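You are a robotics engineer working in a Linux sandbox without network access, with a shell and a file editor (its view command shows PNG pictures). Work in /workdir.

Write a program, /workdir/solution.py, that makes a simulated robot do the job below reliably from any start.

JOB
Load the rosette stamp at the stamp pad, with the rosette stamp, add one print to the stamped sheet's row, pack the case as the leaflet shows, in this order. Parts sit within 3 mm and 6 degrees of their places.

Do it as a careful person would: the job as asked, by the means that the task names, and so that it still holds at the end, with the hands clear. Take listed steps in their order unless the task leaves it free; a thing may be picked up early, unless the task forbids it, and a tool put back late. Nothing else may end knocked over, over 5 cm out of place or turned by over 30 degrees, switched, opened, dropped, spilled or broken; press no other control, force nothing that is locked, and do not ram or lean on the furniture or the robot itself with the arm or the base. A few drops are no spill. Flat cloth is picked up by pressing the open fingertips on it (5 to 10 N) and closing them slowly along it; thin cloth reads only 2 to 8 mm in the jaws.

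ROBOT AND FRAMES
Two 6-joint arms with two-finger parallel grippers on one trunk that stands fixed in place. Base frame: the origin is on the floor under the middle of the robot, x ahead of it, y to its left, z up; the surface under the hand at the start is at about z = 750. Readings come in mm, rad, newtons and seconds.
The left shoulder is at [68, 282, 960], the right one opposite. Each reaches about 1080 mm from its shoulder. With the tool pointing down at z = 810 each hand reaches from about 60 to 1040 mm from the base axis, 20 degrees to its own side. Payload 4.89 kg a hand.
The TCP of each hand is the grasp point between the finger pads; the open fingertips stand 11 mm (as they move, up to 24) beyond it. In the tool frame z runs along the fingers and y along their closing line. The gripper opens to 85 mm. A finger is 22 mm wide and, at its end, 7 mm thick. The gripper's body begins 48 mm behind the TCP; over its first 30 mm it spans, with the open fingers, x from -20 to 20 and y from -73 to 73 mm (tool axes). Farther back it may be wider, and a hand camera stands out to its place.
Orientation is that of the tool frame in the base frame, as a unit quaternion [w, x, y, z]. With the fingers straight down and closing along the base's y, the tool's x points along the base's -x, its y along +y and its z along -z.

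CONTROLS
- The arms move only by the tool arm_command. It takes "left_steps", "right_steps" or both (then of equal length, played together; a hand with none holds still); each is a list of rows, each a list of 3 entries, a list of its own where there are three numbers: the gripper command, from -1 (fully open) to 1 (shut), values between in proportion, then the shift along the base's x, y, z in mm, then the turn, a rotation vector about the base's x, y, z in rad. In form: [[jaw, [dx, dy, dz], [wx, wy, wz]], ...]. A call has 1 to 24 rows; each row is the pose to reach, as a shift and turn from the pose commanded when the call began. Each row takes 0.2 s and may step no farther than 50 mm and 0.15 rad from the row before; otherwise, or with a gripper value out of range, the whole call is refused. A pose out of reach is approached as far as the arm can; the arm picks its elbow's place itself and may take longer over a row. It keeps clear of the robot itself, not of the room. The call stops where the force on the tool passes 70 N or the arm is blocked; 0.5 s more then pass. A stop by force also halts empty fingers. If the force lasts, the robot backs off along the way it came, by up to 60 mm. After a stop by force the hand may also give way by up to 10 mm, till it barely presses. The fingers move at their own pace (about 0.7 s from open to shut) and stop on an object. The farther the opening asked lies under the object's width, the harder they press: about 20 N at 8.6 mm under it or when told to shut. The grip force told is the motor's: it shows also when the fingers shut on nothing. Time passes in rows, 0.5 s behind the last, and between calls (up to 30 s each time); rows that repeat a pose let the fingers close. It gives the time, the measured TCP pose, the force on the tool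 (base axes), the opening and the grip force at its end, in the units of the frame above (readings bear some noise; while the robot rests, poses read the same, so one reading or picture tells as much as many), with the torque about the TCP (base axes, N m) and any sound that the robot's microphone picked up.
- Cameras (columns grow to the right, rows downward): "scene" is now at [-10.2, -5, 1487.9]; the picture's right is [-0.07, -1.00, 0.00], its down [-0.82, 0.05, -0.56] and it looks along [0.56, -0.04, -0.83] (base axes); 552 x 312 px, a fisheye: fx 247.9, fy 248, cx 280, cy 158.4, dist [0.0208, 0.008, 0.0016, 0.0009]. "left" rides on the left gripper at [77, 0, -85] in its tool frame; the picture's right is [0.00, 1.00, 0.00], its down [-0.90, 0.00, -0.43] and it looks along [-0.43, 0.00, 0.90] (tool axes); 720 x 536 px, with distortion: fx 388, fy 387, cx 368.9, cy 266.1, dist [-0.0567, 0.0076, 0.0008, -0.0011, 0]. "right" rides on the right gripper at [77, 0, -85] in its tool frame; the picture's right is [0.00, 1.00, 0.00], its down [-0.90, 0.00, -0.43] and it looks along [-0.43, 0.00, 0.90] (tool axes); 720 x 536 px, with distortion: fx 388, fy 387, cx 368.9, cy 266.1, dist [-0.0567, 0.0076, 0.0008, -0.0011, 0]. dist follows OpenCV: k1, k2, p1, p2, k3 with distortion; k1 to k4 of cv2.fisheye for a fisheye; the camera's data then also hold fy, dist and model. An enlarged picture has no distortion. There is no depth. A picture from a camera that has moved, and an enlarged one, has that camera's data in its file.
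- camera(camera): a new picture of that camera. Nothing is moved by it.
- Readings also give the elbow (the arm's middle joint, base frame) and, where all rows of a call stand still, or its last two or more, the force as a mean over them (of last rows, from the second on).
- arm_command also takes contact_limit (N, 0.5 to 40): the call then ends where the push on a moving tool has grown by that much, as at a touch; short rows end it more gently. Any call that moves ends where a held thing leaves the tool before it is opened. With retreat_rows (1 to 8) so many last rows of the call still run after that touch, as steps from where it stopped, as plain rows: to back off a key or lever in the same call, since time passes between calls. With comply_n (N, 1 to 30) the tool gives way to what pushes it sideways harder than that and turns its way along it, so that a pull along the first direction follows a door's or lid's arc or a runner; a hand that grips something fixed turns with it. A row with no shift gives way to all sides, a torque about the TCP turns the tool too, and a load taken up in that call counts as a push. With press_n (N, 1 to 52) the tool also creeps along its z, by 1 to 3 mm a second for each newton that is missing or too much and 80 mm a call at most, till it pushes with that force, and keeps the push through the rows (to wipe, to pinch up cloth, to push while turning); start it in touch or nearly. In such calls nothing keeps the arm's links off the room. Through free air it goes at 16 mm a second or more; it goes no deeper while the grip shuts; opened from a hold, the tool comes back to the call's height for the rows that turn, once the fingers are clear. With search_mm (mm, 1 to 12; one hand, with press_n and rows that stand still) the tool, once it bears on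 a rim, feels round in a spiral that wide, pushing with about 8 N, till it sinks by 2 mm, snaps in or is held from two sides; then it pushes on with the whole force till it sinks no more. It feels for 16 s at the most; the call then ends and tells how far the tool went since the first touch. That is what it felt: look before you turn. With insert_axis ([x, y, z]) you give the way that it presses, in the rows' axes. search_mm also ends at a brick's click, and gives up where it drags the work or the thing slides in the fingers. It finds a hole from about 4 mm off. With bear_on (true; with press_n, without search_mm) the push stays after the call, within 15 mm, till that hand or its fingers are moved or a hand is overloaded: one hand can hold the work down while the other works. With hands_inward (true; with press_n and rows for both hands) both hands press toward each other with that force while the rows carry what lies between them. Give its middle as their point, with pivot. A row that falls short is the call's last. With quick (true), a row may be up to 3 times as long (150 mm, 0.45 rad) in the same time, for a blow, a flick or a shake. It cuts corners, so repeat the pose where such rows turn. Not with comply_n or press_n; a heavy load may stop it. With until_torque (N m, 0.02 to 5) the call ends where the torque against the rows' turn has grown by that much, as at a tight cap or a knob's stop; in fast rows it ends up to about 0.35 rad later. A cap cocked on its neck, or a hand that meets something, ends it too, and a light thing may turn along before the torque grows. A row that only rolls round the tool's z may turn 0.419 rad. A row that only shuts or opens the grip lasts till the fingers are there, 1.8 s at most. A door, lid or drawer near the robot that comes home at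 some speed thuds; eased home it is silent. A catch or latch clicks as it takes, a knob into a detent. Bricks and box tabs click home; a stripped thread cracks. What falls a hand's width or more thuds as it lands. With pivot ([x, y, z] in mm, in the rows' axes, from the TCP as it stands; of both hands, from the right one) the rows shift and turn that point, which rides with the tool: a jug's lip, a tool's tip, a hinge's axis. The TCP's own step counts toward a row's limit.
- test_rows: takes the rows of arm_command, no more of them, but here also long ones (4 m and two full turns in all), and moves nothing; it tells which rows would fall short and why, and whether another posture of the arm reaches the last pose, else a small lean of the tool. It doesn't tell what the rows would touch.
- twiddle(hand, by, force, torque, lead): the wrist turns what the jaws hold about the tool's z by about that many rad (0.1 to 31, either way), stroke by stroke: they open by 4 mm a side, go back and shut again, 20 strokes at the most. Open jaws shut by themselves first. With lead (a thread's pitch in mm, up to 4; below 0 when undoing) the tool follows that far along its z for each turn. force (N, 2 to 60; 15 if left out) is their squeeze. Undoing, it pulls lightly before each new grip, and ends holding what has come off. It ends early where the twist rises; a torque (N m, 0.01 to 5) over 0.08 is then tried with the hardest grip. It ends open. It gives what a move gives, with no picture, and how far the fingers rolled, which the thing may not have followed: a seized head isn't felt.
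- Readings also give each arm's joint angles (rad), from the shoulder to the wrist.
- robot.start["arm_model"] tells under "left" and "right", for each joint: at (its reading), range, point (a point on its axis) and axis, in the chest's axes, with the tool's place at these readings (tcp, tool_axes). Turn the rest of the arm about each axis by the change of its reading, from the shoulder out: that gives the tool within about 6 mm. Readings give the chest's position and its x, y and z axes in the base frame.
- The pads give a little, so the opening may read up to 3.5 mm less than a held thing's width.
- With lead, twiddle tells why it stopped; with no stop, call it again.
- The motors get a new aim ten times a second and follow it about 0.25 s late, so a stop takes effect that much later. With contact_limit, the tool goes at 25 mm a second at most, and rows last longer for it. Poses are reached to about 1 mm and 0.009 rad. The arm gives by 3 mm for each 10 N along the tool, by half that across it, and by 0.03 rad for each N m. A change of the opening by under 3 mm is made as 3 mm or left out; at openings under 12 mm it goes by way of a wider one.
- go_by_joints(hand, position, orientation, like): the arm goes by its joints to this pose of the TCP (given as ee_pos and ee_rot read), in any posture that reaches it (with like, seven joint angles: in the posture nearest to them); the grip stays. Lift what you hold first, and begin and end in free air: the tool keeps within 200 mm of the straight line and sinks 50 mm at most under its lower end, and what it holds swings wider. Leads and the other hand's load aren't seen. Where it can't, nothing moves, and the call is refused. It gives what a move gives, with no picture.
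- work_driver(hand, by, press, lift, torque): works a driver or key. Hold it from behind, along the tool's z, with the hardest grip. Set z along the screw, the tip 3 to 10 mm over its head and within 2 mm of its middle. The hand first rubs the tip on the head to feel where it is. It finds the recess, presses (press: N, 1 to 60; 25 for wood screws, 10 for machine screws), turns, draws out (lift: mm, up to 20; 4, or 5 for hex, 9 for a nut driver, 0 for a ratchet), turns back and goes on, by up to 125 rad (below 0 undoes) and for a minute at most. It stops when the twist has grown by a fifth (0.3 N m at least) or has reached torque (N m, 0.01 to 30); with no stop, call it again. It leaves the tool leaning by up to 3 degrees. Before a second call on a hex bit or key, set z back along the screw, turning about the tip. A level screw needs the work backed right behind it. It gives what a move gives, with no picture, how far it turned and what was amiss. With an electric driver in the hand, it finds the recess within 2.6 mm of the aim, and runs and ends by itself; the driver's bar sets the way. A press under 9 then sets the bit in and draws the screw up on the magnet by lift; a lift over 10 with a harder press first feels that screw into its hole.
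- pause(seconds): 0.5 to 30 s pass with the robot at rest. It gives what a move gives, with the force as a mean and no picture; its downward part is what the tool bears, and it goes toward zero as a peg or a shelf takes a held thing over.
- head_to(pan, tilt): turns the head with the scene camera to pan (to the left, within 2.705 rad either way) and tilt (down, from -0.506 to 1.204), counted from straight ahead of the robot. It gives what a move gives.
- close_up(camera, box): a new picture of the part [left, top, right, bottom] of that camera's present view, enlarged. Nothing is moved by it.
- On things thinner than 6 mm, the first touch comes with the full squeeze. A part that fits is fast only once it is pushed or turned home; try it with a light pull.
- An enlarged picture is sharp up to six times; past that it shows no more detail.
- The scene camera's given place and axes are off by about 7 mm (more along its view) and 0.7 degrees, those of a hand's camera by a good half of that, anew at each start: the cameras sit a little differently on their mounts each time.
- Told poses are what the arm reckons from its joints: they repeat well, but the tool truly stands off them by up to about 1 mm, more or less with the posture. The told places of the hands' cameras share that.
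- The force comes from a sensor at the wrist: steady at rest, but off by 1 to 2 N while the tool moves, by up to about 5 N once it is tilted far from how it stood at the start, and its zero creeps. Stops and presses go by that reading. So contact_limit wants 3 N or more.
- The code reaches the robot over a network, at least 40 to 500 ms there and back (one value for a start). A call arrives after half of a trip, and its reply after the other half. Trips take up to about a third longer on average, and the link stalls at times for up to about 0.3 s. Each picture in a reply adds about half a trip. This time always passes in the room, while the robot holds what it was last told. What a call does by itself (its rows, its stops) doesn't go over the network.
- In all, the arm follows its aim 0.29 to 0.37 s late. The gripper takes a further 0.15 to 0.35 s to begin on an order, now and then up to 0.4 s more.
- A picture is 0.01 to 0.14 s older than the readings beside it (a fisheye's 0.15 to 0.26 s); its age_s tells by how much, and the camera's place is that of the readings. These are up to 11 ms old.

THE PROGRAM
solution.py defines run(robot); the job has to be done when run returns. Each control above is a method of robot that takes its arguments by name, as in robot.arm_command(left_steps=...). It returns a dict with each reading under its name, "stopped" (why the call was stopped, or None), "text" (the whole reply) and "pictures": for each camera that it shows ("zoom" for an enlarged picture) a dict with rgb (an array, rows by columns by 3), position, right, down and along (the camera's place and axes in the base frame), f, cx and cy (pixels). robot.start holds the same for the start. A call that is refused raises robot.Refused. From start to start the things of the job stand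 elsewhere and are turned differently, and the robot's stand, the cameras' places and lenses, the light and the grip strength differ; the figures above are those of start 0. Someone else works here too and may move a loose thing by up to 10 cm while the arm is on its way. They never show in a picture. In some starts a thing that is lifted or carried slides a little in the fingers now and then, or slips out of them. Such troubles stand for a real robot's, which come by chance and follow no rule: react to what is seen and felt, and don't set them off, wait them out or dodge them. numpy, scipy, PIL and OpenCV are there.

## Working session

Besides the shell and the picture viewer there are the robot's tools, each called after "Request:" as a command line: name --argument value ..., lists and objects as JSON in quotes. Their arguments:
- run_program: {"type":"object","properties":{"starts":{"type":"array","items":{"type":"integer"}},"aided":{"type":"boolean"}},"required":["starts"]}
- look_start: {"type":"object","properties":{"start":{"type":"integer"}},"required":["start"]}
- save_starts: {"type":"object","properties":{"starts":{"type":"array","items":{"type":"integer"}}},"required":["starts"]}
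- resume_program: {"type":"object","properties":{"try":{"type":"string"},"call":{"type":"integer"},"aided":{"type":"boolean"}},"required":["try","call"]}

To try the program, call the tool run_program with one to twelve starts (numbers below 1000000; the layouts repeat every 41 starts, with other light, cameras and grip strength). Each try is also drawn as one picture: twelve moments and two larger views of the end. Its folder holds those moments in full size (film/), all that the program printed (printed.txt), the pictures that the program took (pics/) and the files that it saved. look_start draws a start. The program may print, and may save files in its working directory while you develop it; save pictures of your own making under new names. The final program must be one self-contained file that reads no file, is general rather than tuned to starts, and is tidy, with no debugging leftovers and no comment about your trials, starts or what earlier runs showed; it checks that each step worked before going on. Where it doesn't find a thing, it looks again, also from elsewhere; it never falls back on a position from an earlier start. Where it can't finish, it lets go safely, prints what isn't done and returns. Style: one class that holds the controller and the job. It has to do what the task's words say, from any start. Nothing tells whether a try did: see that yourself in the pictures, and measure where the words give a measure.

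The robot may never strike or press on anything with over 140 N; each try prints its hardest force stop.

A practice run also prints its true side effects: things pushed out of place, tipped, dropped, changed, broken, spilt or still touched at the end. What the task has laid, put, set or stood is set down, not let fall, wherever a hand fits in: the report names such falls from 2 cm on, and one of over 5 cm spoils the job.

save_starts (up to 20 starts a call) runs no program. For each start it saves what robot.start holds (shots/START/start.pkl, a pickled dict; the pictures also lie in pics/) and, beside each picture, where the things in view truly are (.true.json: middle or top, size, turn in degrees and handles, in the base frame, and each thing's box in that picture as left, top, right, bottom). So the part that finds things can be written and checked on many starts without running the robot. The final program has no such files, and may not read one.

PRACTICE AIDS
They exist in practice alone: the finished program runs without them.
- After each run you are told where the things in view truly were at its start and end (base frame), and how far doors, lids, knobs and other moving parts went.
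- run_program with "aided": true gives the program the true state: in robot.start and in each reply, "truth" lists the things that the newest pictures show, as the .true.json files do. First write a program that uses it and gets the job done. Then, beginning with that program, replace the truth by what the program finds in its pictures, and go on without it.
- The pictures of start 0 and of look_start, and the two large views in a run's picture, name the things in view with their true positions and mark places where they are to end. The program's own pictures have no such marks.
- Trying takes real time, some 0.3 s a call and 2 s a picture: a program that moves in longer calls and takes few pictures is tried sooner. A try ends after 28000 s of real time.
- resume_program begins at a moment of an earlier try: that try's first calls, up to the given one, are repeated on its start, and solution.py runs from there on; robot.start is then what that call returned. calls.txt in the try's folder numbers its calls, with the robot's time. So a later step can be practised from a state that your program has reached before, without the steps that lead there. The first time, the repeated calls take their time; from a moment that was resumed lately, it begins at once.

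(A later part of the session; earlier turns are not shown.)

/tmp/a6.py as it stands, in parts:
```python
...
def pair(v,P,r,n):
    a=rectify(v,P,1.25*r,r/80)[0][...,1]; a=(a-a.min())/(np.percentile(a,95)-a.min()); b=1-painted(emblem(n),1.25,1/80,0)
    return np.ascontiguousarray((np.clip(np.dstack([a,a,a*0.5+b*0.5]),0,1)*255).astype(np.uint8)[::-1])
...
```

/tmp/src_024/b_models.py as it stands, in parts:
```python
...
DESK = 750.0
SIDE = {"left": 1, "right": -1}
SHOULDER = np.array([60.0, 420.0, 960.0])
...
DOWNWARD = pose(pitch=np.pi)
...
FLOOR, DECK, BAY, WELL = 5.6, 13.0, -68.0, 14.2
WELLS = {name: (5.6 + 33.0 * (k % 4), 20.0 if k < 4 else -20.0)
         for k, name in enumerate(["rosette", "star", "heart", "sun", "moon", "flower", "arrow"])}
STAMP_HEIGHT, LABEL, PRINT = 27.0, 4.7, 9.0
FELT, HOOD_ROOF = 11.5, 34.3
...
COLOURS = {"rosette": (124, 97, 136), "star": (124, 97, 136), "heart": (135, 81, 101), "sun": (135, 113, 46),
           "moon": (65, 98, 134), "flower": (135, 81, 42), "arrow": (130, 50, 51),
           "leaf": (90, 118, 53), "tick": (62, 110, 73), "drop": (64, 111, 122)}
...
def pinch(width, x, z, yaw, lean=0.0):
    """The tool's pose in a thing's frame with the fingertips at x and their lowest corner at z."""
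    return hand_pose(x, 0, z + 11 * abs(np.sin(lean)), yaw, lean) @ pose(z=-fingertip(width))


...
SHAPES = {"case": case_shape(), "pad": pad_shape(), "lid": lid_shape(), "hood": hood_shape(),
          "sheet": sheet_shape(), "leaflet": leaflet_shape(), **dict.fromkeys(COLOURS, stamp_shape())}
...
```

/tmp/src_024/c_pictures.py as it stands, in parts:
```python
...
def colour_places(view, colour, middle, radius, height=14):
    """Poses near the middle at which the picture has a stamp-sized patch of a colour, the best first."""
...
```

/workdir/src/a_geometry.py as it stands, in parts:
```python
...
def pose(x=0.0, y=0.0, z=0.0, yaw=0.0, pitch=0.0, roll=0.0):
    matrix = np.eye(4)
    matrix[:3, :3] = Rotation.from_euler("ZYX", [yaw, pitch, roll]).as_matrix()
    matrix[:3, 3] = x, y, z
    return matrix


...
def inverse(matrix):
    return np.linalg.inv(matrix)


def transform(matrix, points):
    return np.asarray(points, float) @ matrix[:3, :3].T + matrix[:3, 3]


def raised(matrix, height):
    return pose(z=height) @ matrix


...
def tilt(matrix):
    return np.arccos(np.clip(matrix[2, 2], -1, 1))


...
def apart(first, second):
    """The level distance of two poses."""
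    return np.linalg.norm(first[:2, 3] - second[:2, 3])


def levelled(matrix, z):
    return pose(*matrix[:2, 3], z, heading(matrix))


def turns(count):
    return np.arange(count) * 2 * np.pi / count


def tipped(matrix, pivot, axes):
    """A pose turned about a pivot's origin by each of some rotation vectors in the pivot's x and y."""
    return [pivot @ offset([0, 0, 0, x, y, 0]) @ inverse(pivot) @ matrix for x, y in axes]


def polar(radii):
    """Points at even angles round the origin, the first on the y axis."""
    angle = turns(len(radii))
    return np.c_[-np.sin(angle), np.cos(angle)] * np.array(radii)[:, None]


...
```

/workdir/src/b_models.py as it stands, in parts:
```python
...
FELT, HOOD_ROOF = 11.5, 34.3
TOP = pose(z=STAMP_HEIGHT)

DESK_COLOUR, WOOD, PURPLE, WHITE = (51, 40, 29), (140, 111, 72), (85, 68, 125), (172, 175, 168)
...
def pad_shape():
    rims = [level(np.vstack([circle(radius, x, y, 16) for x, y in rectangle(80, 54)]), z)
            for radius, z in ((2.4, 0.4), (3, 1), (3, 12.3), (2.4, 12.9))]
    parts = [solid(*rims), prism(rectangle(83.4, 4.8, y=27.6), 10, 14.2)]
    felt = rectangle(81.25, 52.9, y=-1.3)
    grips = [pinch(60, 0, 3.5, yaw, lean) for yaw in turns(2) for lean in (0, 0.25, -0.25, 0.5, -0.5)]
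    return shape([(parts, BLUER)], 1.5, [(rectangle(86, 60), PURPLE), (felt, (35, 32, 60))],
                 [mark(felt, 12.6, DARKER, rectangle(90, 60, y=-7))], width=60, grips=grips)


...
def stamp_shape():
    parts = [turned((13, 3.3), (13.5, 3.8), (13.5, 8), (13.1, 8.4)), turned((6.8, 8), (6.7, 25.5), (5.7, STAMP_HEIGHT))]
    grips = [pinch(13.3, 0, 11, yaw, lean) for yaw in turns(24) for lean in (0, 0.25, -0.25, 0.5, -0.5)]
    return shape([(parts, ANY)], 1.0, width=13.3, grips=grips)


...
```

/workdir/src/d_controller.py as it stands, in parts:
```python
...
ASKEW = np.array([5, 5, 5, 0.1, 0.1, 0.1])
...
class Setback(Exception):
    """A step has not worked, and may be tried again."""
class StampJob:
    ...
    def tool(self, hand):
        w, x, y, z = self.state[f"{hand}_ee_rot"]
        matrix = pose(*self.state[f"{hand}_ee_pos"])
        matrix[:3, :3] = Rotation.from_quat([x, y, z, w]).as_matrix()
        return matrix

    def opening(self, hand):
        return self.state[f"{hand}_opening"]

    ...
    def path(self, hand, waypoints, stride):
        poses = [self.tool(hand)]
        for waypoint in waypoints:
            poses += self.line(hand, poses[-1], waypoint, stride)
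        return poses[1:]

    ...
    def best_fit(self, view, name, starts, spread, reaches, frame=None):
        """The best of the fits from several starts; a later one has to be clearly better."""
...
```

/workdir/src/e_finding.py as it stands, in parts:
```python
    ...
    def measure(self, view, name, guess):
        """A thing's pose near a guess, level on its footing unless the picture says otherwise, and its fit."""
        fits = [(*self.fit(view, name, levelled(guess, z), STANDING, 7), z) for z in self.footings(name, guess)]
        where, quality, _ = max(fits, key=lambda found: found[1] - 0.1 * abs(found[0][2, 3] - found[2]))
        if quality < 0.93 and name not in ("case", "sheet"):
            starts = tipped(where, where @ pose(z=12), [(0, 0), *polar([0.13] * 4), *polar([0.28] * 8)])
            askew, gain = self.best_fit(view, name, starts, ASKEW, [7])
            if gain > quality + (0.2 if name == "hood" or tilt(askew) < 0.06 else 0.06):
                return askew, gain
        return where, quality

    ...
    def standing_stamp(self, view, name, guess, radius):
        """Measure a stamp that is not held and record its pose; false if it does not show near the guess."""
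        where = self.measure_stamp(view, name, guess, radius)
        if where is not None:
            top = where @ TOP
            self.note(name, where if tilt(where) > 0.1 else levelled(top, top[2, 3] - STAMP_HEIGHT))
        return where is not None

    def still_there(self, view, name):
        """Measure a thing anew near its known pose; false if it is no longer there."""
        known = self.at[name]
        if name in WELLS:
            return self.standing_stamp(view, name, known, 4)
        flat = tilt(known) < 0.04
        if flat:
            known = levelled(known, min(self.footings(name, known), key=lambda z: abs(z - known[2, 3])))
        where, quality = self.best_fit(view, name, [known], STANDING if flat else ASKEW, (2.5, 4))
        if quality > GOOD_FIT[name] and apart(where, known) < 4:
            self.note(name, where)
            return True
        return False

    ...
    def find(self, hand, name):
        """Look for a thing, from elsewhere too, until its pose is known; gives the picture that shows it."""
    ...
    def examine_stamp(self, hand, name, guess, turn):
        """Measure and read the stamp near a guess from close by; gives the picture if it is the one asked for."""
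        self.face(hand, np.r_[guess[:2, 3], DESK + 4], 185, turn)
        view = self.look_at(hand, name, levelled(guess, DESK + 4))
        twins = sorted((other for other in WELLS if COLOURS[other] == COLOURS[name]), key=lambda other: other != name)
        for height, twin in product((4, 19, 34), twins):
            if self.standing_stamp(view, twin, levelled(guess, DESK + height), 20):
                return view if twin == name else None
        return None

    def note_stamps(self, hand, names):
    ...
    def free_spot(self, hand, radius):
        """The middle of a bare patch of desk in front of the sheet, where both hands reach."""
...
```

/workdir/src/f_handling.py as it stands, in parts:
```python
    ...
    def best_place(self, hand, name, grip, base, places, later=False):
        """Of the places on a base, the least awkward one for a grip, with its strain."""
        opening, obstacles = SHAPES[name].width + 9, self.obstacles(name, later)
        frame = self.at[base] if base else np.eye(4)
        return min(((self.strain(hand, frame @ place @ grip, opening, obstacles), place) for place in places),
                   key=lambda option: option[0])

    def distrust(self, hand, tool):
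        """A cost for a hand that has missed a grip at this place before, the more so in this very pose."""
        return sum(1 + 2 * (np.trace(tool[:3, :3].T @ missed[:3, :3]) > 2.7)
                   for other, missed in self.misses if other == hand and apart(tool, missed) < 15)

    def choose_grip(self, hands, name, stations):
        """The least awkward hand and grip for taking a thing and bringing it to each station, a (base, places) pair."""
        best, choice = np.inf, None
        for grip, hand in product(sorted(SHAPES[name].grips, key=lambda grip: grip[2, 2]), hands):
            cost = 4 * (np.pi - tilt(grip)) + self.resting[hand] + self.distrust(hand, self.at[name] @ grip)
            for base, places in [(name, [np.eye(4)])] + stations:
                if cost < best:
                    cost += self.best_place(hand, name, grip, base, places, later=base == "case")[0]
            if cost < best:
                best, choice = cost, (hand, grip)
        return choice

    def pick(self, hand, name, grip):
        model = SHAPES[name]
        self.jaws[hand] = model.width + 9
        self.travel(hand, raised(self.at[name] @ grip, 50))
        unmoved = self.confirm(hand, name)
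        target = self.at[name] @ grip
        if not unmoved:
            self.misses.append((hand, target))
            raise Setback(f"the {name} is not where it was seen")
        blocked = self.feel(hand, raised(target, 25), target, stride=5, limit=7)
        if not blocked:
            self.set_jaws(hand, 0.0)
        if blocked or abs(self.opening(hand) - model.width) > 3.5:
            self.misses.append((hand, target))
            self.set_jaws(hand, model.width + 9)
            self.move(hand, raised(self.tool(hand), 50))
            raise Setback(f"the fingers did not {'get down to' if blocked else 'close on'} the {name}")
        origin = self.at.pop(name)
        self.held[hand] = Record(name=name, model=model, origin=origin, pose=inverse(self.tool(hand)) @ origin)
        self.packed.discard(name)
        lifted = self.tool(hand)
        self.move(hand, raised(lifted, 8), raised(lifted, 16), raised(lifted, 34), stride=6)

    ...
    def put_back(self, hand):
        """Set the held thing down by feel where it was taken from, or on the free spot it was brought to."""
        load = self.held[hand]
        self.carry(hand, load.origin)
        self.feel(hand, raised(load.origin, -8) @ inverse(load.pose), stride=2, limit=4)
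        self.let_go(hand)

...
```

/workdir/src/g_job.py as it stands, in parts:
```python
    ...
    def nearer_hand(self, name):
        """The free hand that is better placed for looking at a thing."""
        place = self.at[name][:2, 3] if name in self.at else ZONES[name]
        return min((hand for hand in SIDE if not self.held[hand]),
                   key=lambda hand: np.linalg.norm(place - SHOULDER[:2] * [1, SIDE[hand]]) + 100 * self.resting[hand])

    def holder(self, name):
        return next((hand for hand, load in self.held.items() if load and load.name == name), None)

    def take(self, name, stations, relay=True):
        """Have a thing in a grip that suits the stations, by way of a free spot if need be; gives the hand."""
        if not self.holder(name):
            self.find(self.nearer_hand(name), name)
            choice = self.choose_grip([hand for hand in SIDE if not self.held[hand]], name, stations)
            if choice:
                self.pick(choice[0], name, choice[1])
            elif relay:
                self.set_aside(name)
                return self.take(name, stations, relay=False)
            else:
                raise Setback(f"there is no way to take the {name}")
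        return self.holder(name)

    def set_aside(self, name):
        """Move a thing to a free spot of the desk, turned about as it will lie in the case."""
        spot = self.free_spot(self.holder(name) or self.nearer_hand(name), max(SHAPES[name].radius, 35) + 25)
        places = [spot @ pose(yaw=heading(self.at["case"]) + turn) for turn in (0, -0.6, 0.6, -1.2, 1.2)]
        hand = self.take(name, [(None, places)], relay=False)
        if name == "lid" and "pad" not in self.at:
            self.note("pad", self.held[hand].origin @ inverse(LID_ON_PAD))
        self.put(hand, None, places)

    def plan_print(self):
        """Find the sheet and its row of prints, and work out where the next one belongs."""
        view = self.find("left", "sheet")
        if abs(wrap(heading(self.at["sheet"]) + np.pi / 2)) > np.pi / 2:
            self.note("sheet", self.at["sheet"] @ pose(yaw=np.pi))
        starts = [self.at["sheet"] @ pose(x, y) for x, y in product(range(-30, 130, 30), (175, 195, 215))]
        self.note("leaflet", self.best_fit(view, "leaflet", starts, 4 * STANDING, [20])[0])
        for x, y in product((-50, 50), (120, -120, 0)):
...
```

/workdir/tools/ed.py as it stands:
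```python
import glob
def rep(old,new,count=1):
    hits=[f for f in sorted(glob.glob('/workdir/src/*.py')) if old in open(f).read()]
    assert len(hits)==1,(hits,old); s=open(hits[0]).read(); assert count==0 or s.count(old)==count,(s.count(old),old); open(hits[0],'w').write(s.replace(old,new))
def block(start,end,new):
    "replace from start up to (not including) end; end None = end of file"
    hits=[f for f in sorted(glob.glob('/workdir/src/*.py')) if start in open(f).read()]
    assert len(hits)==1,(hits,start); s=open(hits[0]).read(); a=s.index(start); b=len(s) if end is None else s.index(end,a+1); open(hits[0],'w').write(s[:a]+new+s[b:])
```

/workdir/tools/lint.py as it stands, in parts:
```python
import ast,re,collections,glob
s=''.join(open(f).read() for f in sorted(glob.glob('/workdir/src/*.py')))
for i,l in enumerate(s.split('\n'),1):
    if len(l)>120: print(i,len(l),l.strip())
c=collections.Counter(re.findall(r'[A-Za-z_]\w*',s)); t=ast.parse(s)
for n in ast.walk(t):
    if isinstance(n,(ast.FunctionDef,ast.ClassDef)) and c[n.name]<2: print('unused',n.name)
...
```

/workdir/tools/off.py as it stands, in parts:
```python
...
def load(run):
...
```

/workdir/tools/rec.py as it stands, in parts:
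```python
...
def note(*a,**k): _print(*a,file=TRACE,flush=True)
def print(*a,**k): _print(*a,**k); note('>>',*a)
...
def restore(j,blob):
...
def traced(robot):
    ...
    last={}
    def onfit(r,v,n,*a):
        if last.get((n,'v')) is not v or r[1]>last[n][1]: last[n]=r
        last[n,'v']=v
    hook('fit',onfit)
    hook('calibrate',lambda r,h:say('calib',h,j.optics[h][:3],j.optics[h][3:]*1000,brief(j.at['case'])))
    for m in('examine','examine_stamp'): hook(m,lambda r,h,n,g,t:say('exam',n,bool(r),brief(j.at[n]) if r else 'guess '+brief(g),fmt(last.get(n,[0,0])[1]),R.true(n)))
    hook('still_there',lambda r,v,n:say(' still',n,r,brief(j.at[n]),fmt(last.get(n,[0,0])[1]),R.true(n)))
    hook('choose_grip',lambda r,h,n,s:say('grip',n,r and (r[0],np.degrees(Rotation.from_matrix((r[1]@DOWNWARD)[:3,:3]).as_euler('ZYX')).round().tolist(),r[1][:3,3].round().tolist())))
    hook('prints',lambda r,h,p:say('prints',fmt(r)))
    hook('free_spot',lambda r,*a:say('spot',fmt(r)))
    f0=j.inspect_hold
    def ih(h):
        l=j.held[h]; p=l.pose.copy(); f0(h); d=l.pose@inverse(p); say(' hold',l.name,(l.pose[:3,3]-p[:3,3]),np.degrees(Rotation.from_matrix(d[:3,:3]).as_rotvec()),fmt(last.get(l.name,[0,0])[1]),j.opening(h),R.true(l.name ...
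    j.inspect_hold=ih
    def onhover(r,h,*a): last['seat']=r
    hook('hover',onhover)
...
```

View /tmp/m.png

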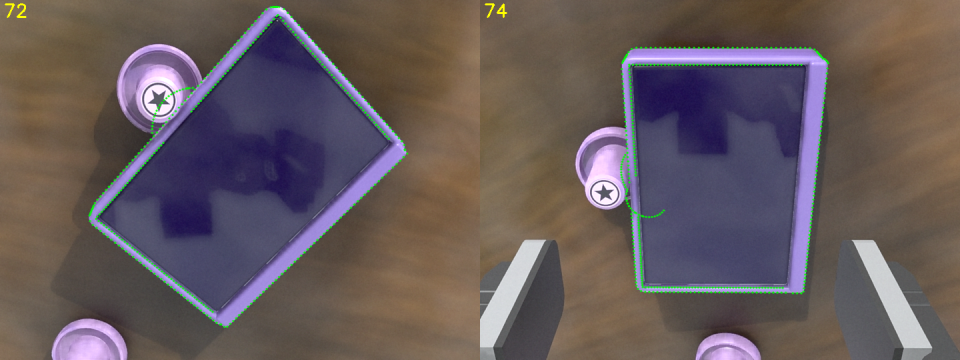

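```bash
cd /workdir && cp -r src /tmp/src_026 && cat > /tmp/e.py <<'E'
from ed import *
rep('''    grips = [pinch(60, 0, 3.5, yaw, lean) for yaw in turns(2) for lean in (0, 0.25, -0.25, 0.5, -0.5)]
''','''    grips = [pinch(60, x, 3.5, yaw, lean) for x, yaw, lean in product((0, -26, 26), turns(2), LEANS)]
''')
rep('''    grips = [pinch(13.3, 0, 11, yaw, lean) for yaw in turns(24) for lean in (0, 0.25, -0.25, 0.5, -0.5)]
''','''    grips = [pinch(13.3, 0, 11, yaw, lean) for yaw, lean in product(turns(24), LEANS)]
    grips += [inverse(LYING) @ pinch(13.3, 12, 2, yaw, lean) for yaw, lean in product(turns(2), LEANS)]
''')
rep('''TOP = pose(z=STAMP_HEIGHT)
''','''TOP, LYING = pose(z=STAMP_HEIGHT), pose(-11, 0, 15.5, pitch=1.94)
LEANS = (0, 0.25, -0.25, 0.5, -0.5)
''')
rep('''def levelled(matrix, z):''','''def toppled(matrix):
    return tilt(matrix) > 1.1


def levelled(matrix, z):''')
rep('''            starts = tipped(where, where @ pose(z=12), [(0, 0), *polar([0.13] * 4), *polar([0.28] * 8)])
            askew, gain = self.best_fit(view, name, starts, ASKEW, [7])
''','''            axes = [(0, 0), *polar([0.13] * 4), *polar([0.28] * 8), *polar([0.45] * 8)]
            starts = [raised(start, max(0.0, DESK - transform(start, SHAPES[name].corners)[:, 2].min()))
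                      for start in tipped(where, where @ pose(z=12), axes)]
            askew, gain = self.best_fit(view, name, starts, ASKEW, [7])
''')
rep('''    def still_there(self, view, name):''','''    def lying_stamp(self, view, name, guess):
        """Measure a stamp that lies on its side and record its pose; false if none shows near the guess."""
        for middle in colour_places(view, COLOURS[name], guess[:3, 3], 40)[:1]:
            starts = [middle @ pose(z=z, yaw=turn) @ LYING for z, turn in product((0, DECK, HOOD_ROOF), turns(16))]
            where, quality = self.best_fit(view, name, starts, ASKEW, [5], raised(middle, 10))
            if quality > 0.8 and toppled(where):
                self.note(name, where)
                return True
        return False

    def still_there(self, view, name):''')
rep('''        if name in WELLS:
            return self.standing_stamp(view, name, known, 4)
''','''        if name in WELLS and not toppled(known):
            return self.standing_stamp(view, name, known, 4)
''')
rep('''                return view if twin == name else None
        return None
''','''                return view if twin == name else None
        return view if self.lying_stamp(view, name, guess) else None
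''')
block('''    def distrust(self''','''    def choose_grip(''','''    def distrust(self, hand, tool):
        """A cost for a grip with the fingers where they have missed before, and for a hand posed as it was then."""
        return sum(2 * (apart(tool, missed) < 15 and abs(tool[:3, 1] @ missed[:3, 1]) > 0.9)
                   + (apart(tool, missed) < 60 and other == hand and np.trace(tool[:3, :3].T @ missed[:3, :3]) > 2.7)
                   for other, missed in self.misses)

''')
block('''    def choose_grip(''','''    def pick(''','''    def choose_grip(self, name, stations):
        """The least awkward free hand and grip for taking a thing and bringing it to each station,
        a (base, places) pair."""
        best, choice = np.inf, None
        for grip, hand in product(sorted(SHAPES[name].grips, key=lambda grip: grip[2, 2]), self.free_hands()):
            cost = (4 * (np.pi - tilt(grip)) + 1.5 * (name == "pad" and abs(grip[0, 3]) > 15)
                    + self.resting[hand] + self.distrust(hand, self.at[name] @ grip))
            for base, places in [(name, [np.eye(4)])] + stations:
                if cost < best:
                    cost += self.best_place(hand, name, grip, base, places, later=base == "case")[0]
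            if cost < best:
                best, choice = cost, (hand, grip)
        return choice

''')
rep('''    def opening(self, hand):''','''    def free_hands(self):
        return [hand for hand in SIDE if not self.held[hand]]

    def opening(self, hand):''')
rep('''        return min((hand for hand in SIDE if not self.held[hand]),
                   key=lambda hand: np.linalg.norm(place - SHOULDER[:2] * [1, SIDE[hand]]) + 100 * self.resting[hand])
''','''        return min(self.free_hands(),
                   key=lambda hand: np.linalg.norm(place - SHOULDER[:2] * [1, SIDE[hand]]) + 100 * self.resting[hand])
''')
block('''    def take(self, name''','''    def set_aside(''','''    def take(self, name, stations, relay=True):
        """Have a thing in a grip that suits the stations, by way of a free spot if need be; gives the hand."""
        if not self.holder(name):
            self.find(self.nearer_hand(name), name)
            if toppled(self.at[name]):
                self.stand_up(name)
            choice = self.choose_grip(name, stations)
            if relay and (not choice or self.distrust(choice[0], self.at[name] @ choice[1]) > 3):
                self.set_aside(name)
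                return self.take(name, stations, relay=False)
            if not choice:
                raise Setback(f"there is no way to take the {name}")
            self.pick(choice[0], name, choice[1])
        return self.holder(name)

    def stand_up(self, name):
        """Set a toppled stamp down on a free spot, so nearly upright that it rights itself."""
        spot = self.free_spot(self.nearer_hand(name), 60)
        for slant in (0.4, 0.55, 0.7):
            places = [spot @ pose(z=6, yaw=turn, pitch=slant) for turn in turns(12)]
            choice = self.choose_grip(name, [(None, places)])
            if choice:
                hand, grip = choice
                self.pick(hand, name, grip)
                self.held[hand].origin = self.best_place(hand, name, grip, None, places)[1]
                self.put_back(hand)
                return self.find(hand, name)
        raise Setback(f"there is no way to stand the {name} up")

''')
E
cd tools && PYTHONPATH=. python3 /tmp/e.py; cd ..; python3 tools/lint.py; sed -i "s/hook('choose_grip',lambda r,h,n,s:/hook('choose_grip',lambda r,n,s:/" tools/rec.py
cat > /tmp/t4.py <<'E'
import sys; sys.path.insert(0,'/workdir/tools')
from off import *
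import time
j,log,V,X=load('026_start121'); restore(j,X[73]); j.at.pop('pad')
for x,y in((800,230),(930,260),(600,50),(700,-100)):
  for yaw in turns(6):
    j.at['star']=pose(x,y,750,yaw)@LYING; spot=pose(600,150,750); t=time.time(); out=None
    for slant in(0.4,0.55,0.7):
        places=[spot@pose(z=6,yaw=u,pitch=slant) for u in turns(12)]; c=j.choose_grip('star',[(None,places)])
        if c:
            s,p=j.best_place(c[0],'star',c[1],None,places); e=lambda T:np.degrees(Rotation.from_matrix((T@DOWNWARD)[:3,:3]).as_euler('ZYX')).round()
            out=(slant,c[0],e(j.at['star']@c[1]),e(p@c[1]),round(s,2)); break
    print(x,y,round(np.degrees(yaw)),out,round(time.time()-t,1))
print(transform(LYING,SHAPES['star'].corners).min(0),transform(LYING,SHAPES['star'].corners).max(0))
E
python3 /tmp/t4.py
```

```text
unused __init__
1401 lines
800 230 0 None 0.2
800 230 60 (0.4, 'left', array([-120.,  -29.,    0.]), array([-0., 60., -0.]), np.float64(0.0)) 0.1
800 230 120 (0.4, 'left', array([-60., -29.,  -0.]), array([-0., 60., -0.]), np.float64(0.0)) 0.1
800 230 180 (0.4, 'left', array([ -0., -29.,   0.]), array([-0., 60., -0.]), np.float64(0.0)) 0.2
800 230 240 (0.4, 'left', array([ 60., -29.,   0.]), array([-0., 60., -0.]), np.float64(0.0)) 0.1
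800 230 300 (0.4, 'left', array([120., -29.,   0.]), array([-0., 60., -0.]), np.float64(0.0)) 0.1
930 260 0 None 0.2
930 260 60 (0.4, 'left', array([-120.,   -0.,    0.]), array([30., 88., -0.]), np.float64(0.0)) 0.0
930 260 120 (0.4, 'left', array([-60., -29.,  -0.]), array([-0., 60., -0.]), np.float64(0.0)) 0.1
930 260 180 (0.4, 'left', array([ -0., -29.,   0.]), array([-0., 60., -0.]), np.float64(0.0)) 0.1
930 260 240 (0.4, 'left', array([ 60., -29.,   0.]), array([-0., 60., -0.]), np.float64(0.0)) 0.1
930 260 300 (0.4, 'left', array([120.,  -0.,   0.]), array([30., 88., -0.]), np.float64(0.0)) 0.1
600 50 0 None 0.2
600 50 60 None 0.3
600 50 120 None 0.5
600 50 180 None 0.8
600 50 240 None 0.6
600 50 300 None 0.4
700 -100 0 (0.4, 'left', array([180., -14.,   0.]), array([30., 74., -0.]), np.float64(0.0)) 0.1
700 -100 60 (0.4, 'left', array([-120.,  -29.,    0.]), array([-0., 60., -0.]), np.float64(0.0)) 0.1
700 -100 120 (0.4, 'left', array([-60., -29.,  -0.]), array([-0., 60., -0.]), np.float64(0.0)) 0.1
700 -100 180 (0.4, 'left', array([ -0., -29.,   0.]), array([-0., 60., -0.]), np.float64(0.0)) 0.2
700 -100 240 (0.4, 'left', array([ 60., -29.,   0.]), array([-0., 60., -0.]), np.float64(0.0)) 0.2
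700 -100 300 (0.4, 'right', array([120., -29.,   0.]), array([120.,  60.,  -0.]), np.float64(0.12)) 0.1
[-12.61 -13.5    0.02] [16.24 13.5  26.72]
```

```bash
cd /workdir; wc -l src/*.py; ls runs | tail -30
```

```text
tools/dev.py [run call [patchdict]] builds traced dev program (env G,S = abort limits; resume from an arm_command call). trace in runs/*/trace.txt
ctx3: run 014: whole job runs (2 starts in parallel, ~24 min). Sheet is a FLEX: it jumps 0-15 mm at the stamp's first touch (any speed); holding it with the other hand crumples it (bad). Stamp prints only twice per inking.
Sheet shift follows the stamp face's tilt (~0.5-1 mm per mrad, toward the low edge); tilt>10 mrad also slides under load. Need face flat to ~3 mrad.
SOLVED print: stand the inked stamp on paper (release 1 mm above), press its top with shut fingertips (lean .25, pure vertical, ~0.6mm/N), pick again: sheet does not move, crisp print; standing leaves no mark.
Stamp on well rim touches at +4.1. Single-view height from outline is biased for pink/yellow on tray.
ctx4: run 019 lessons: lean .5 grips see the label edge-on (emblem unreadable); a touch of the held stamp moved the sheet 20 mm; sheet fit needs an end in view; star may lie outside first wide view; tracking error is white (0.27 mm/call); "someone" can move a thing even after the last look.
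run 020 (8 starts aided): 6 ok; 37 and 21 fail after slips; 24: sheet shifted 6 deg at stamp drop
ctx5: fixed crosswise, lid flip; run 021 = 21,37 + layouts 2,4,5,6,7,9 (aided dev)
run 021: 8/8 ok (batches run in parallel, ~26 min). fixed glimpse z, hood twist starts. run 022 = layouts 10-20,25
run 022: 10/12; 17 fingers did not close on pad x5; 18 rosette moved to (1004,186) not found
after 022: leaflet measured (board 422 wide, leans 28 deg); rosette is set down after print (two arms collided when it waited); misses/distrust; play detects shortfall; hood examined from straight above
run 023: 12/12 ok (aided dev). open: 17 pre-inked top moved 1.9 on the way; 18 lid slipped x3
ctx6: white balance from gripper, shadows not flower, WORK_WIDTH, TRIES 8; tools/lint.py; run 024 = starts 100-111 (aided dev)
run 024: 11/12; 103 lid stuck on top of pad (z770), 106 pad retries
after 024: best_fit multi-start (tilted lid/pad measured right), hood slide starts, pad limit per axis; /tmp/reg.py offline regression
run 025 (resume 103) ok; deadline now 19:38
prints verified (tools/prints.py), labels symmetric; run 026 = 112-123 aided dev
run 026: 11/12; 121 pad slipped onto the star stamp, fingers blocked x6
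  157 src/a_geometry.py
  200 src/b_models.py
  238 src/c_pictures.py
  231 src/d_controller.py
  207 src/e_finding.py
  166 src/f_handling.py
  202 src/g_job.py
 1401 total
023_start33
023_start34
023_start35
023_start36
023_start38
024_start100
024_start101
024_start102
024_start103
024_start104
024_start105
024_start106
024_start107
024_start108
024_start109
024_start110
024_start111
025_start103
026_start112
026_start113
026_start114
026_start115
026_start116
026_start117
026_start118
026_start119
026_start120
026_start121
026_start122
026_start123
```

```bash
cd /workdir; cat src/a_geometry.py src/b_models.py
```

```text
"""Ink the rosette stamp, add a print to the sheet's row and pack the stamp case.

Lengths are in mm and angles in rad. A pose is a 4 x 4 matrix. The frame of a thing lies under
its middle, with x along its length and z up. Things are found by their colours in the hand
cameras' pictures and then measured by fitting their shapes to the edges seen there.
"""
from contextlib import suppress
from functools import lru_cache
from itertools import chain, cycle, product
from types import SimpleNamespace as Record

import cv2
import numpy as np
from scipy.ndimage import gaussian_filter1d
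from scipy.spatial import ConvexHull
from scipy.spatial.transform import Rotation


# ---------------------------------------------------------------- poses and shapes

def pose(x=0.0, y=0.0, z=0.0, yaw=0.0, pitch=0.0, roll=0.0):
    matrix = np.eye(4)
    matrix[:3, :3] = Rotation.from_euler("ZYX", [yaw, pitch, roll]).as_matrix()
    matrix[:3, 3] = x, y, z
    return matrix


def offset(vector):
    """The pose of a shift and a rotation vector, given as six numbers."""
    matrix = pose(*vector[:3])
    matrix[:3, :3] = Rotation.from_rotvec(vector[3:]).as_matrix()
    return matrix


def inverse(matrix):
    return np.linalg.inv(matrix)


def transform(matrix, points):
    return np.asarray(points, float) @ matrix[:3, :3].T + matrix[:3, 3]


def raised(matrix, height):
    return pose(z=height) @ matrix


def heading(matrix):
    return np.arctan2(matrix[1, 0], matrix[0, 0])


def tilt(matrix):
    return np.arccos(np.clip(matrix[2, 2], -1, 1))


def wrap(angle, period=2 * np.pi):
    return (angle + period / 2) % period - period / 2


def apart(first, second):
    """The level distance of two poses."""
    return np.linalg.norm(first[:2, 3] - second[:2, 3])


def toppled(matrix):
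    return tilt(matrix) > 1.1


def levelled(matrix, z):
    return pose(*matrix[:2, 3], z, heading(matrix))


def turns(count):
    return np.arange(count) * 2 * np.pi / count


def tipped(matrix, pivot, axes):
    """A pose turned about a pivot's origin by each of some rotation vectors in the pivot's x and y."""
    return [pivot @ offset([0, 0, 0, x, y, 0]) @ inverse(pivot) @ matrix for x, y in axes]


def polar(radii):
    """Points at even angles round the origin, the first on the y axis."""
    angle = turns(len(radii))
    return np.c_[-np.sin(angle), np.cos(angle)] * np.array(radii)[:, None]


def circle(radius, x=0.0, y=0.0, count=40):
    return polar([radius] * count) + [x, y]


def rectangle(length, width, x=0.0, y=0.0):
    return np.array([[-1, -1], [1, -1], [1, 1], [-1, 1]]) * [length / 2, width / 2] + [x, y]


def level(outline, z):
    return np.c_[outline, np.full(len(outline), float(z))]


def solid(*points):
    """A convex part: its corners, its triangles and its bounding planes."""
    hull = ConvexHull(np.vstack(points))
    return Record(corners=hull.points[hull.vertices], triangles=hull.points[hull.simplices],
                  planes=np.unique(hull.equations.round(3), axis=0))


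def prism(outline, bottom, top):
    return solid(level(outline, bottom), level(outline, top))


def turned(*profile):
    """A convex part turned about z from (radius, height) pairs."""
    return solid(*(level(circle(radius), z) for radius, z in profile))


def pierces(part, eye, points, margin, end=1.0):
    """Whether the sight lines from eye to the points (or on to `end` times as far) meet the part."""
    normals = part.planes[:, :3]
    room = margin - part.planes[:, 3] - normals @ eye
    rate = (points - eye) @ normals.T
    share = room / np.where(np.abs(rate) < 1e-9, 1e-9, rate)
    enter = np.where(rate < 0, share, 0).max(axis=1)
    leave = np.where(rate >= 0, share, end).min(axis=1)
    return enter < np.minimum(leave, end)


def surface(parts, spacing):
    """The corners of some parts, and points spread over their faces."""
    points = []
    for triangle in np.vstack([part.triangles for part in parts]):
        steps = int(np.linalg.norm(np.ptp(triangle, axis=0)) / spacing) + 1
        shares = [(a, b, steps - a - b) for a in range(steps + 1) for b in range(steps + 1 - a)]
        points.extend(np.array(shares) / steps @ triangle)
    kept = np.unique(np.round(np.array(points) / spacing), axis=0, return_index=True)[1]
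    return np.vstack([np.array(points)[kept]] + [part.corners for part in parts])


def clearance(points, obstacles):
    """How far the points keep from the obstacles, given as (shape, pose); 20 if farther."""
    least = 20.0
    for model, where in obstacles:
        local = transform(inverse(where), points)
        low, high = model.corners.min(axis=0) - least, model.corners.max(axis=0) + least
        near = local[np.all((low < local) & (local < high), axis=1)]
        for part in model.parts if len(near) else ():
            least = min(least, (near @ part.planes[:, :3].T + part.planes[:, 3]).max(axis=1).min())
    return least


def along(loop, spacing):
    """Points spread evenly round a closed line, and the line's direction at each."""
    sides = np.roll(loop, -1, axis=0) - loop
    lengths = np.linalg.norm(sides, axis=1)
    ends = np.cumsum(lengths)
    runs = np.arange(spacing / 2, ends[-1], spacing)
    side = np.searchsorted(ends, runs)
    directions = sides[side] / lengths[side, None]
    return loop[side] + directions * (runs - ends[side] + lengths[side])[:, None], directions


# ---------------------------------------------------------------- the robot

DESK = 750.0
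SIDE = {"left": 1, "right": -1}
SHOULDER = np.array([60.0, 420.0, 960.0])
WRIST_BEHIND, WRIST_ASIDE, WRIST_LINK = 242.0, 133.0, 100.0
EASY_STRETCH, FULL_STRETCH, WRIST_ROLL = 785.0, 810.0, 2.85
CAMERA_PLACE, SIGHT = np.array([[77.0, 0.0, -85.0], [-0.26, 0.0, 0.966]])
JAWS = 85.0
DOWNWARD = pose(pitch=np.pi)
TRAVEL_HEIGHT = DESK + 125
RESTS = {"left": (380.0, 450.0, 1050.0), "right": (330.0, -660.0, 1050.0)}
GIVE = 0.5


def hand_pose(x, y, z, yaw=0.0, lean=0.0):
    """Fingers down, the camera behind them as seen along yaw, the fingertips leaning ahead."""
    return pose(x, y, z, yaw, -lean) @ DOWNWARD


def fingertip(opening):
    """How far the fingertips stand beyond the TCP."""
    return np.sqrt(57.5 ** 2 - (opening / 2 - 5.5) ** 2) - 33


def gripper(opening):
    """The fingers, their linkage and the body, in the tool's frame."""
    tip, half = fingertip(opening), opening / 2
    parts = [prism(rectangle(44, 100), -85, -48)]
    for side in (-1, 1):
        parts.append(prism(rectangle(22, 7.5, y=side * (half + 3.75)), tip - 38, tip))
        parts.append(solid(level(rectangle(15, 9, y=side * (half + 8)), tip - 1),
                           level(rectangle(15, 20, y=side * (half + 12)), tip - 40)))
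        parts.append(solid(level(rectangle(30, 26, y=side * (half + 13)), tip - 38),
                           level(rectangle(40, 30 + half / 2, y=side * (28 + 0.45 * half)), -60)))
    return parts


@lru_cache
def hand_points(opening):
    """Points on the gripper and its camera, in the tool's frame."""
    body, *fingers = gripper(opening)
    return np.vstack([surface(fingers, 4), surface([body, prism(rectangle(70, 80, x=65), -115, -78)], 10)])


def posture(hand, tool):
    """The arm's bearing, its stretch from shoulder to wrist and the wrist's roll at a tool pose."""
    wrist = tool[:3, 3] - WRIST_BEHIND * tool[:3, 2] - SHOULDER * [1, SIDE[hand], 1]
    aside = np.arcsin(min(1.0, WRIST_ASIDE / np.linalg.norm(wrist[:2])))
    bearing = np.arctan2(wrist[1], wrist[0]) + SIDE[hand] * aside
    link = np.cross(tool[:3, 2], [-np.sin(bearing), np.cos(bearing), 0])
    link /= np.linalg.norm(link)
    span = wrist - WRIST_LINK * link
    stretch = np.hypot(span[:2] @ [np.cos(bearing), np.sin(bearing)], span[2])
    return bearing, stretch, np.arctan2(-link @ tool[:3, 1], -link @ tool[:3, 0])


# ---------------------------------------------------------------- the things

FLOOR, DECK, BAY, WELL = 5.6, 13.0, -68.0, 14.2
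WELLS = {name: (5.6 + 33.0 * (k % 4), 20.0 if k < 4 else -20.0)
         for k, name in enumerate(["rosette", "star", "heart", "sun", "moon", "flower", "arrow"])}
STAMP_HEIGHT, LABEL, PRINT = 27.0, 4.7, 9.0
FELT, HOOD_ROOF = 11.5, 34.3
TOP, LYING = pose(z=STAMP_HEIGHT), pose(-11, 0, 15.5, pitch=1.94)
LEANS = (0, 0.25, -0.25, 0.5, -0.5)

DESK_COLOUR, WOOD, PURPLE, WHITE = (51, 40, 29), (140, 111, 72), (85, 68, 125), (172, 175, 168)
COLOURS = {"rosette": (124, 97, 136), "star": (124, 97, 136), "heart": (135, 81, 101), "sun": (135, 113, 46),
           "moon": (65, 98, 134), "flower": (135, 81, 42), "arrow": (130, 50, 51),
           "leaf": (90, 118, 53), "tick": (62, 110, 73), "drop": (64, 111, 122)}
BRIGHTER, DARKER, ANY = np.full(3, 0.58), np.full(3, -0.58), np.zeros(3)
BLUER, WARMER, GREYER = np.array([[-0.3, -0.35, 0.9], [0.8, 0.5, 0.0], [0.3, 0.5, 0.8]])


def mark(outline, z, step, window=None):
    """A printed edge: the colour step into it, and the window, at the deck's height, in which it shows."""
    return Record(loop=level(outline, z), step=step, window=window)


def shape(bodies, spacing, sketch=(), marks=(), parts=None, **handling):
    """A thing: the bodies that give its outline (convex parts, and the colour step into them), the spacing
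    of its edge points, its sketch from above, its solid parts and, if it is handled, its grips and width."""
    parts = parts or [part for body, _ in bodies for part in body]
    corners = np.vstack([part.corners for part in parts])
    return Record(bodies=bodies, spacing=spacing, sketch=sketch, marks=marks, parts=parts, corners=corners,
                  skin=surface(parts, 10) if handling else None, height=corners[:, 2].max(),
                  radius=np.linalg.norm(corners[:, :2], axis=1).max(), **handling)


def pinch(width, x, z, yaw, lean=0.0):
    """The tool's pose in a thing's frame with the fingertips at x and their lowest corner at z."""
    return hand_pose(x, 0, z + 11 * abs(np.sin(lean)), yaw, lean) @ pose(z=-fingertip(width))


def case_shape():
    parts = [prism(rectangle(256, 92), 0, FLOOR), prism(rectangle(144, 82, 51), FLOOR, DECK),
             prism(rectangle(8, 82, -119), FLOOR, DECK)]
    parts += [prism(rectangle(27, 8.5, x, y), FLOOR, DECK) for x, y in rectangle(67, 73.5, BAY)]
    bay = rectangle(84, 58, BAY)
    marks = [mark(bay, FLOOR + 0.2, BLUER, rectangle(92, 63, BAY))]
    sketch = [(rectangle(256, 92), WOOD), (bay, PURPLE)]
    for name, (x, y) in WELLS.items():
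        sketch.append((circle(WELL, x, y), np.multiply(COLOURS[name], 0.7)))
        if name != "rosette":
            marks += [mark(circle(radius, x, y), FLOOR + 0.2, step, circle(WELL - 1.5, x, y))
                      for radius, step in ((10.97, DARKER), (9.57, BRIGHTER))]
    outline = [parts[0], prism(rectangle(171, 82, 37.5), FLOOR, DECK), prism(rectangle(35, 82, -105.5), FLOOR, DECK)]
    return shape([(outline, WARMER)], 2.5, sketch, marks, parts)


def pad_shape():
    rims = [level(np.vstack([circle(radius, x, y, 16) for x, y in rectangle(80, 54)]), z)
            for radius, z in ((2.4, 0.4), (3, 1), (3, 12.3), (2.4, 12.9))]
    parts = [solid(*rims), prism(rectangle(83.4, 4.8, y=27.6), 10, 14.2)]
    felt = rectangle(81.25, 52.9, y=-1.3)
    grips = [pinch(60, x, 3.5, yaw, lean) for x, yaw, lean in product((0, -26, 26), turns(2), LEANS)]
    return shape([(parts, BLUER)], 1.5, [(rectangle(86, 60), PURPLE), (felt, (35, 32, 60))],
                 [mark(felt, 12.6, DARKER, rectangle(90, 60, y=-7))], width=60, grips=grips)


def lid_shape():
    """The lid has no back wall; it is gripped at an end, where its skirt stands out past the pad."""
    parts = [prism(rectangle(91.1, 57, y=-3.05), 11.5, 12.6), prism(rectangle(91.1, 1.5, y=-30.8), 8.8, 12.6)]
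    skirt = np.array([[31.5, 0], [31.5, 12.6], [-31.5, 12.6], [-31.5, 8.8], [-23.2, 0]])
    for x in (-44.8, 44.8):
        parts.append(solid(*(np.c_[np.full(len(skirt), x + half), skirt] for half in (-0.75, 0.75))))
    grips = [pose(yaw=end) @ pinch(63, 40.5 + 11 * np.cos(lean), 7, yaw, lean * np.cos(yaw))
             for end in turns(2) for yaw in turns(2) for lean in (0, 0.25, 0.45)]
    return shape([(parts, BRIGHTER)], 1.5, [(rectangle(91, 57, y=-3), WHITE)], width=63, grips=grips)


def hood_shape():
    shell = [prism(rectangle(252.5, 89.1), 8, HOOD_ROOF)]
    knob = [turned((7.9, HOOD_ROOF), (7.9, 43)), turned((7.9, 41.7), (11, 43.7), (11, 53.6), (8.8, 56))]
    sketch = [(rectangle(254, 90), (71, 68, 67)), (circle(11), WOOD)]
    grips = [pinch(22, 0, 38, np.pi / 2 + yaw, lean) for yaw in turns(2) for lean in (0, 0.2, -0.2)]
    parts = [prism(rectangle(254, 90), 0, HOOD_ROOF)] + knob
    return shape([(shell, GREYER), (knob, WARMER)], 2.0, sketch, parts=parts, width=22, grips=grips)


def emblem(name):
    """A stamp's emblem as layers of (outlines, inked), in units of its radius."""
    def discs(radius, ring, count):
        return [circle(radius, x, y) for x, y in polar([ring] * count)]

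    if name == "rosette":
        wave = 0.935 + 0.045 * np.cos(14 * turns(168))
        return [([polar(wave + 0.06)], 1), ([polar(wave - 0.06)], 0), (discs(0.063, 0.72, 16), 1),
                (discs(0.165, 0.325, 6) + [circle(0.08)], 0.6), (discs(0.135, 0.325, 6), 0)]
    t = turns(60)
    heart = 0.038 * np.c_[16 * np.sin(t) ** 3, 2.5 + np.cos(np.outer(t, [1, 2, 3, 4])) @ [13, -5, -2, -1]]
    ray = level(rectangle(0.09, 0.27, y=0.615), 0)
    arrow = np.array([[0, 0.68], [-0.5, 0], [-0.19, 0], [-0.19, -0.68], [0.19, -0.68], [0.19, 0], [0.5, 0]])
    figures = {"star": [([polar([0.75, 0.31] * 5)], 1)], "heart": [([heart], 1)], "arrow": [([arrow], 1)],
               "sun": [([circle(0.32)] + [transform(pose(yaw=yaw), ray)[:, :2] for yaw in turns(12)], 1)],
               "moon": [([circle(0.62)], 1), ([circle(0.52, 0.3, 0.15)], 0)], "flower": [(discs(0.23, 0.43, 5), 1)]}
    return [([circle(1)], 1), ([circle(0.872)], 0)] + figures[name]


def stamp_shape():
    parts = [turned((13, 3.3), (13.5, 3.8), (13.5, 8), (13.1, 8.4)), turned((6.8, 8), (6.7, 25.5), (5.7, STAMP_HEIGHT))]
    grips = [pinch(13.3, 0, 11, yaw, lean) for yaw, lean in product(turns(24), LEANS)]
    grips += [inverse(LYING) @ pinch(13.3, 12, 2, yaw, lean) for yaw, lean in product(turns(2), LEANS)]
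    return shape([(parts, ANY)], 1.0, width=13.3, grips=grips)


def label_shape(name):
    """The dark ring round a stamp's emblem, in the frame of the stamp's top."""
    marks = [mark(LABEL * outlines[0], 0, DARKER if inked else BRIGHTER) for outlines, inked in emblem(name)[:2]]
    return shape([], 0.4, marks=marks, parts=[turned((LABEL, -1), (LABEL, 0))])


def sheet_shape():
    return shape([([prism(rectangle(210, 297), 0, 0.1)], BRIGHTER)], 3.0, [(rectangle(210, 297), WHITE)])


def leaflet_shape():
    """A board that leans back on a stand; its frame lies under the middle of its foot."""
    face = [(x, y, z) for x in (-211, 211) for y, z in ((0, 0), (0.6, 0), (148, 274), (148.6, 274))]
    return shape([([solid(face)], BRIGHTER)], 4.0, parts=[solid(face, level(rectangle(422, 190, y=95), 0))])


SHAPES = {"case": case_shape(), "pad": pad_shape(), "lid": lid_shape(), "hood": hood_shape(),
          "sheet": sheet_shape(), "leaflet": leaflet_shape(), **dict.fromkeys(COLOURS, stamp_shape())}
LABELS = {name: label_shape(name) for name in WELLS}
PLAIN_RING = LABELS["star"]
TABLE = shape([([prism(rectangle(3000, 3000), DESK - 30, DESK)], ANY)], 3.0)

# The parts of the desk in which a search for each thing begins.
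ZONES = {"case": (550, -240), "hood": (700, -240), "sheet": (750, 10), "lid": (800, 280), "pad": (800, 280),
         **{name: (730, 180) if name in ("rosette", "star") else (810, -240) for name in COLOURS}}

# The leaflet's order: each part's place in the case, and how often its look repeats in a turn.
LID_ON_PAD = pose(0, -1.4, 2)
PLACES = {"pad": pose(BAY, 0, FLOOR), "lid": pose(BAY, 0, FLOOR) @ LID_ON_PAD,
          **{name: pose(x, y, FLOOR) for name, (x, y) in WELLS.items()}, "hood": pose(z=FLOOR)}
FOLDS = {**dict.fromkeys(PLACES, 1), "rosette": 2, "star": 5, "sun": 12, "flower": 5, "hood": 2}
```

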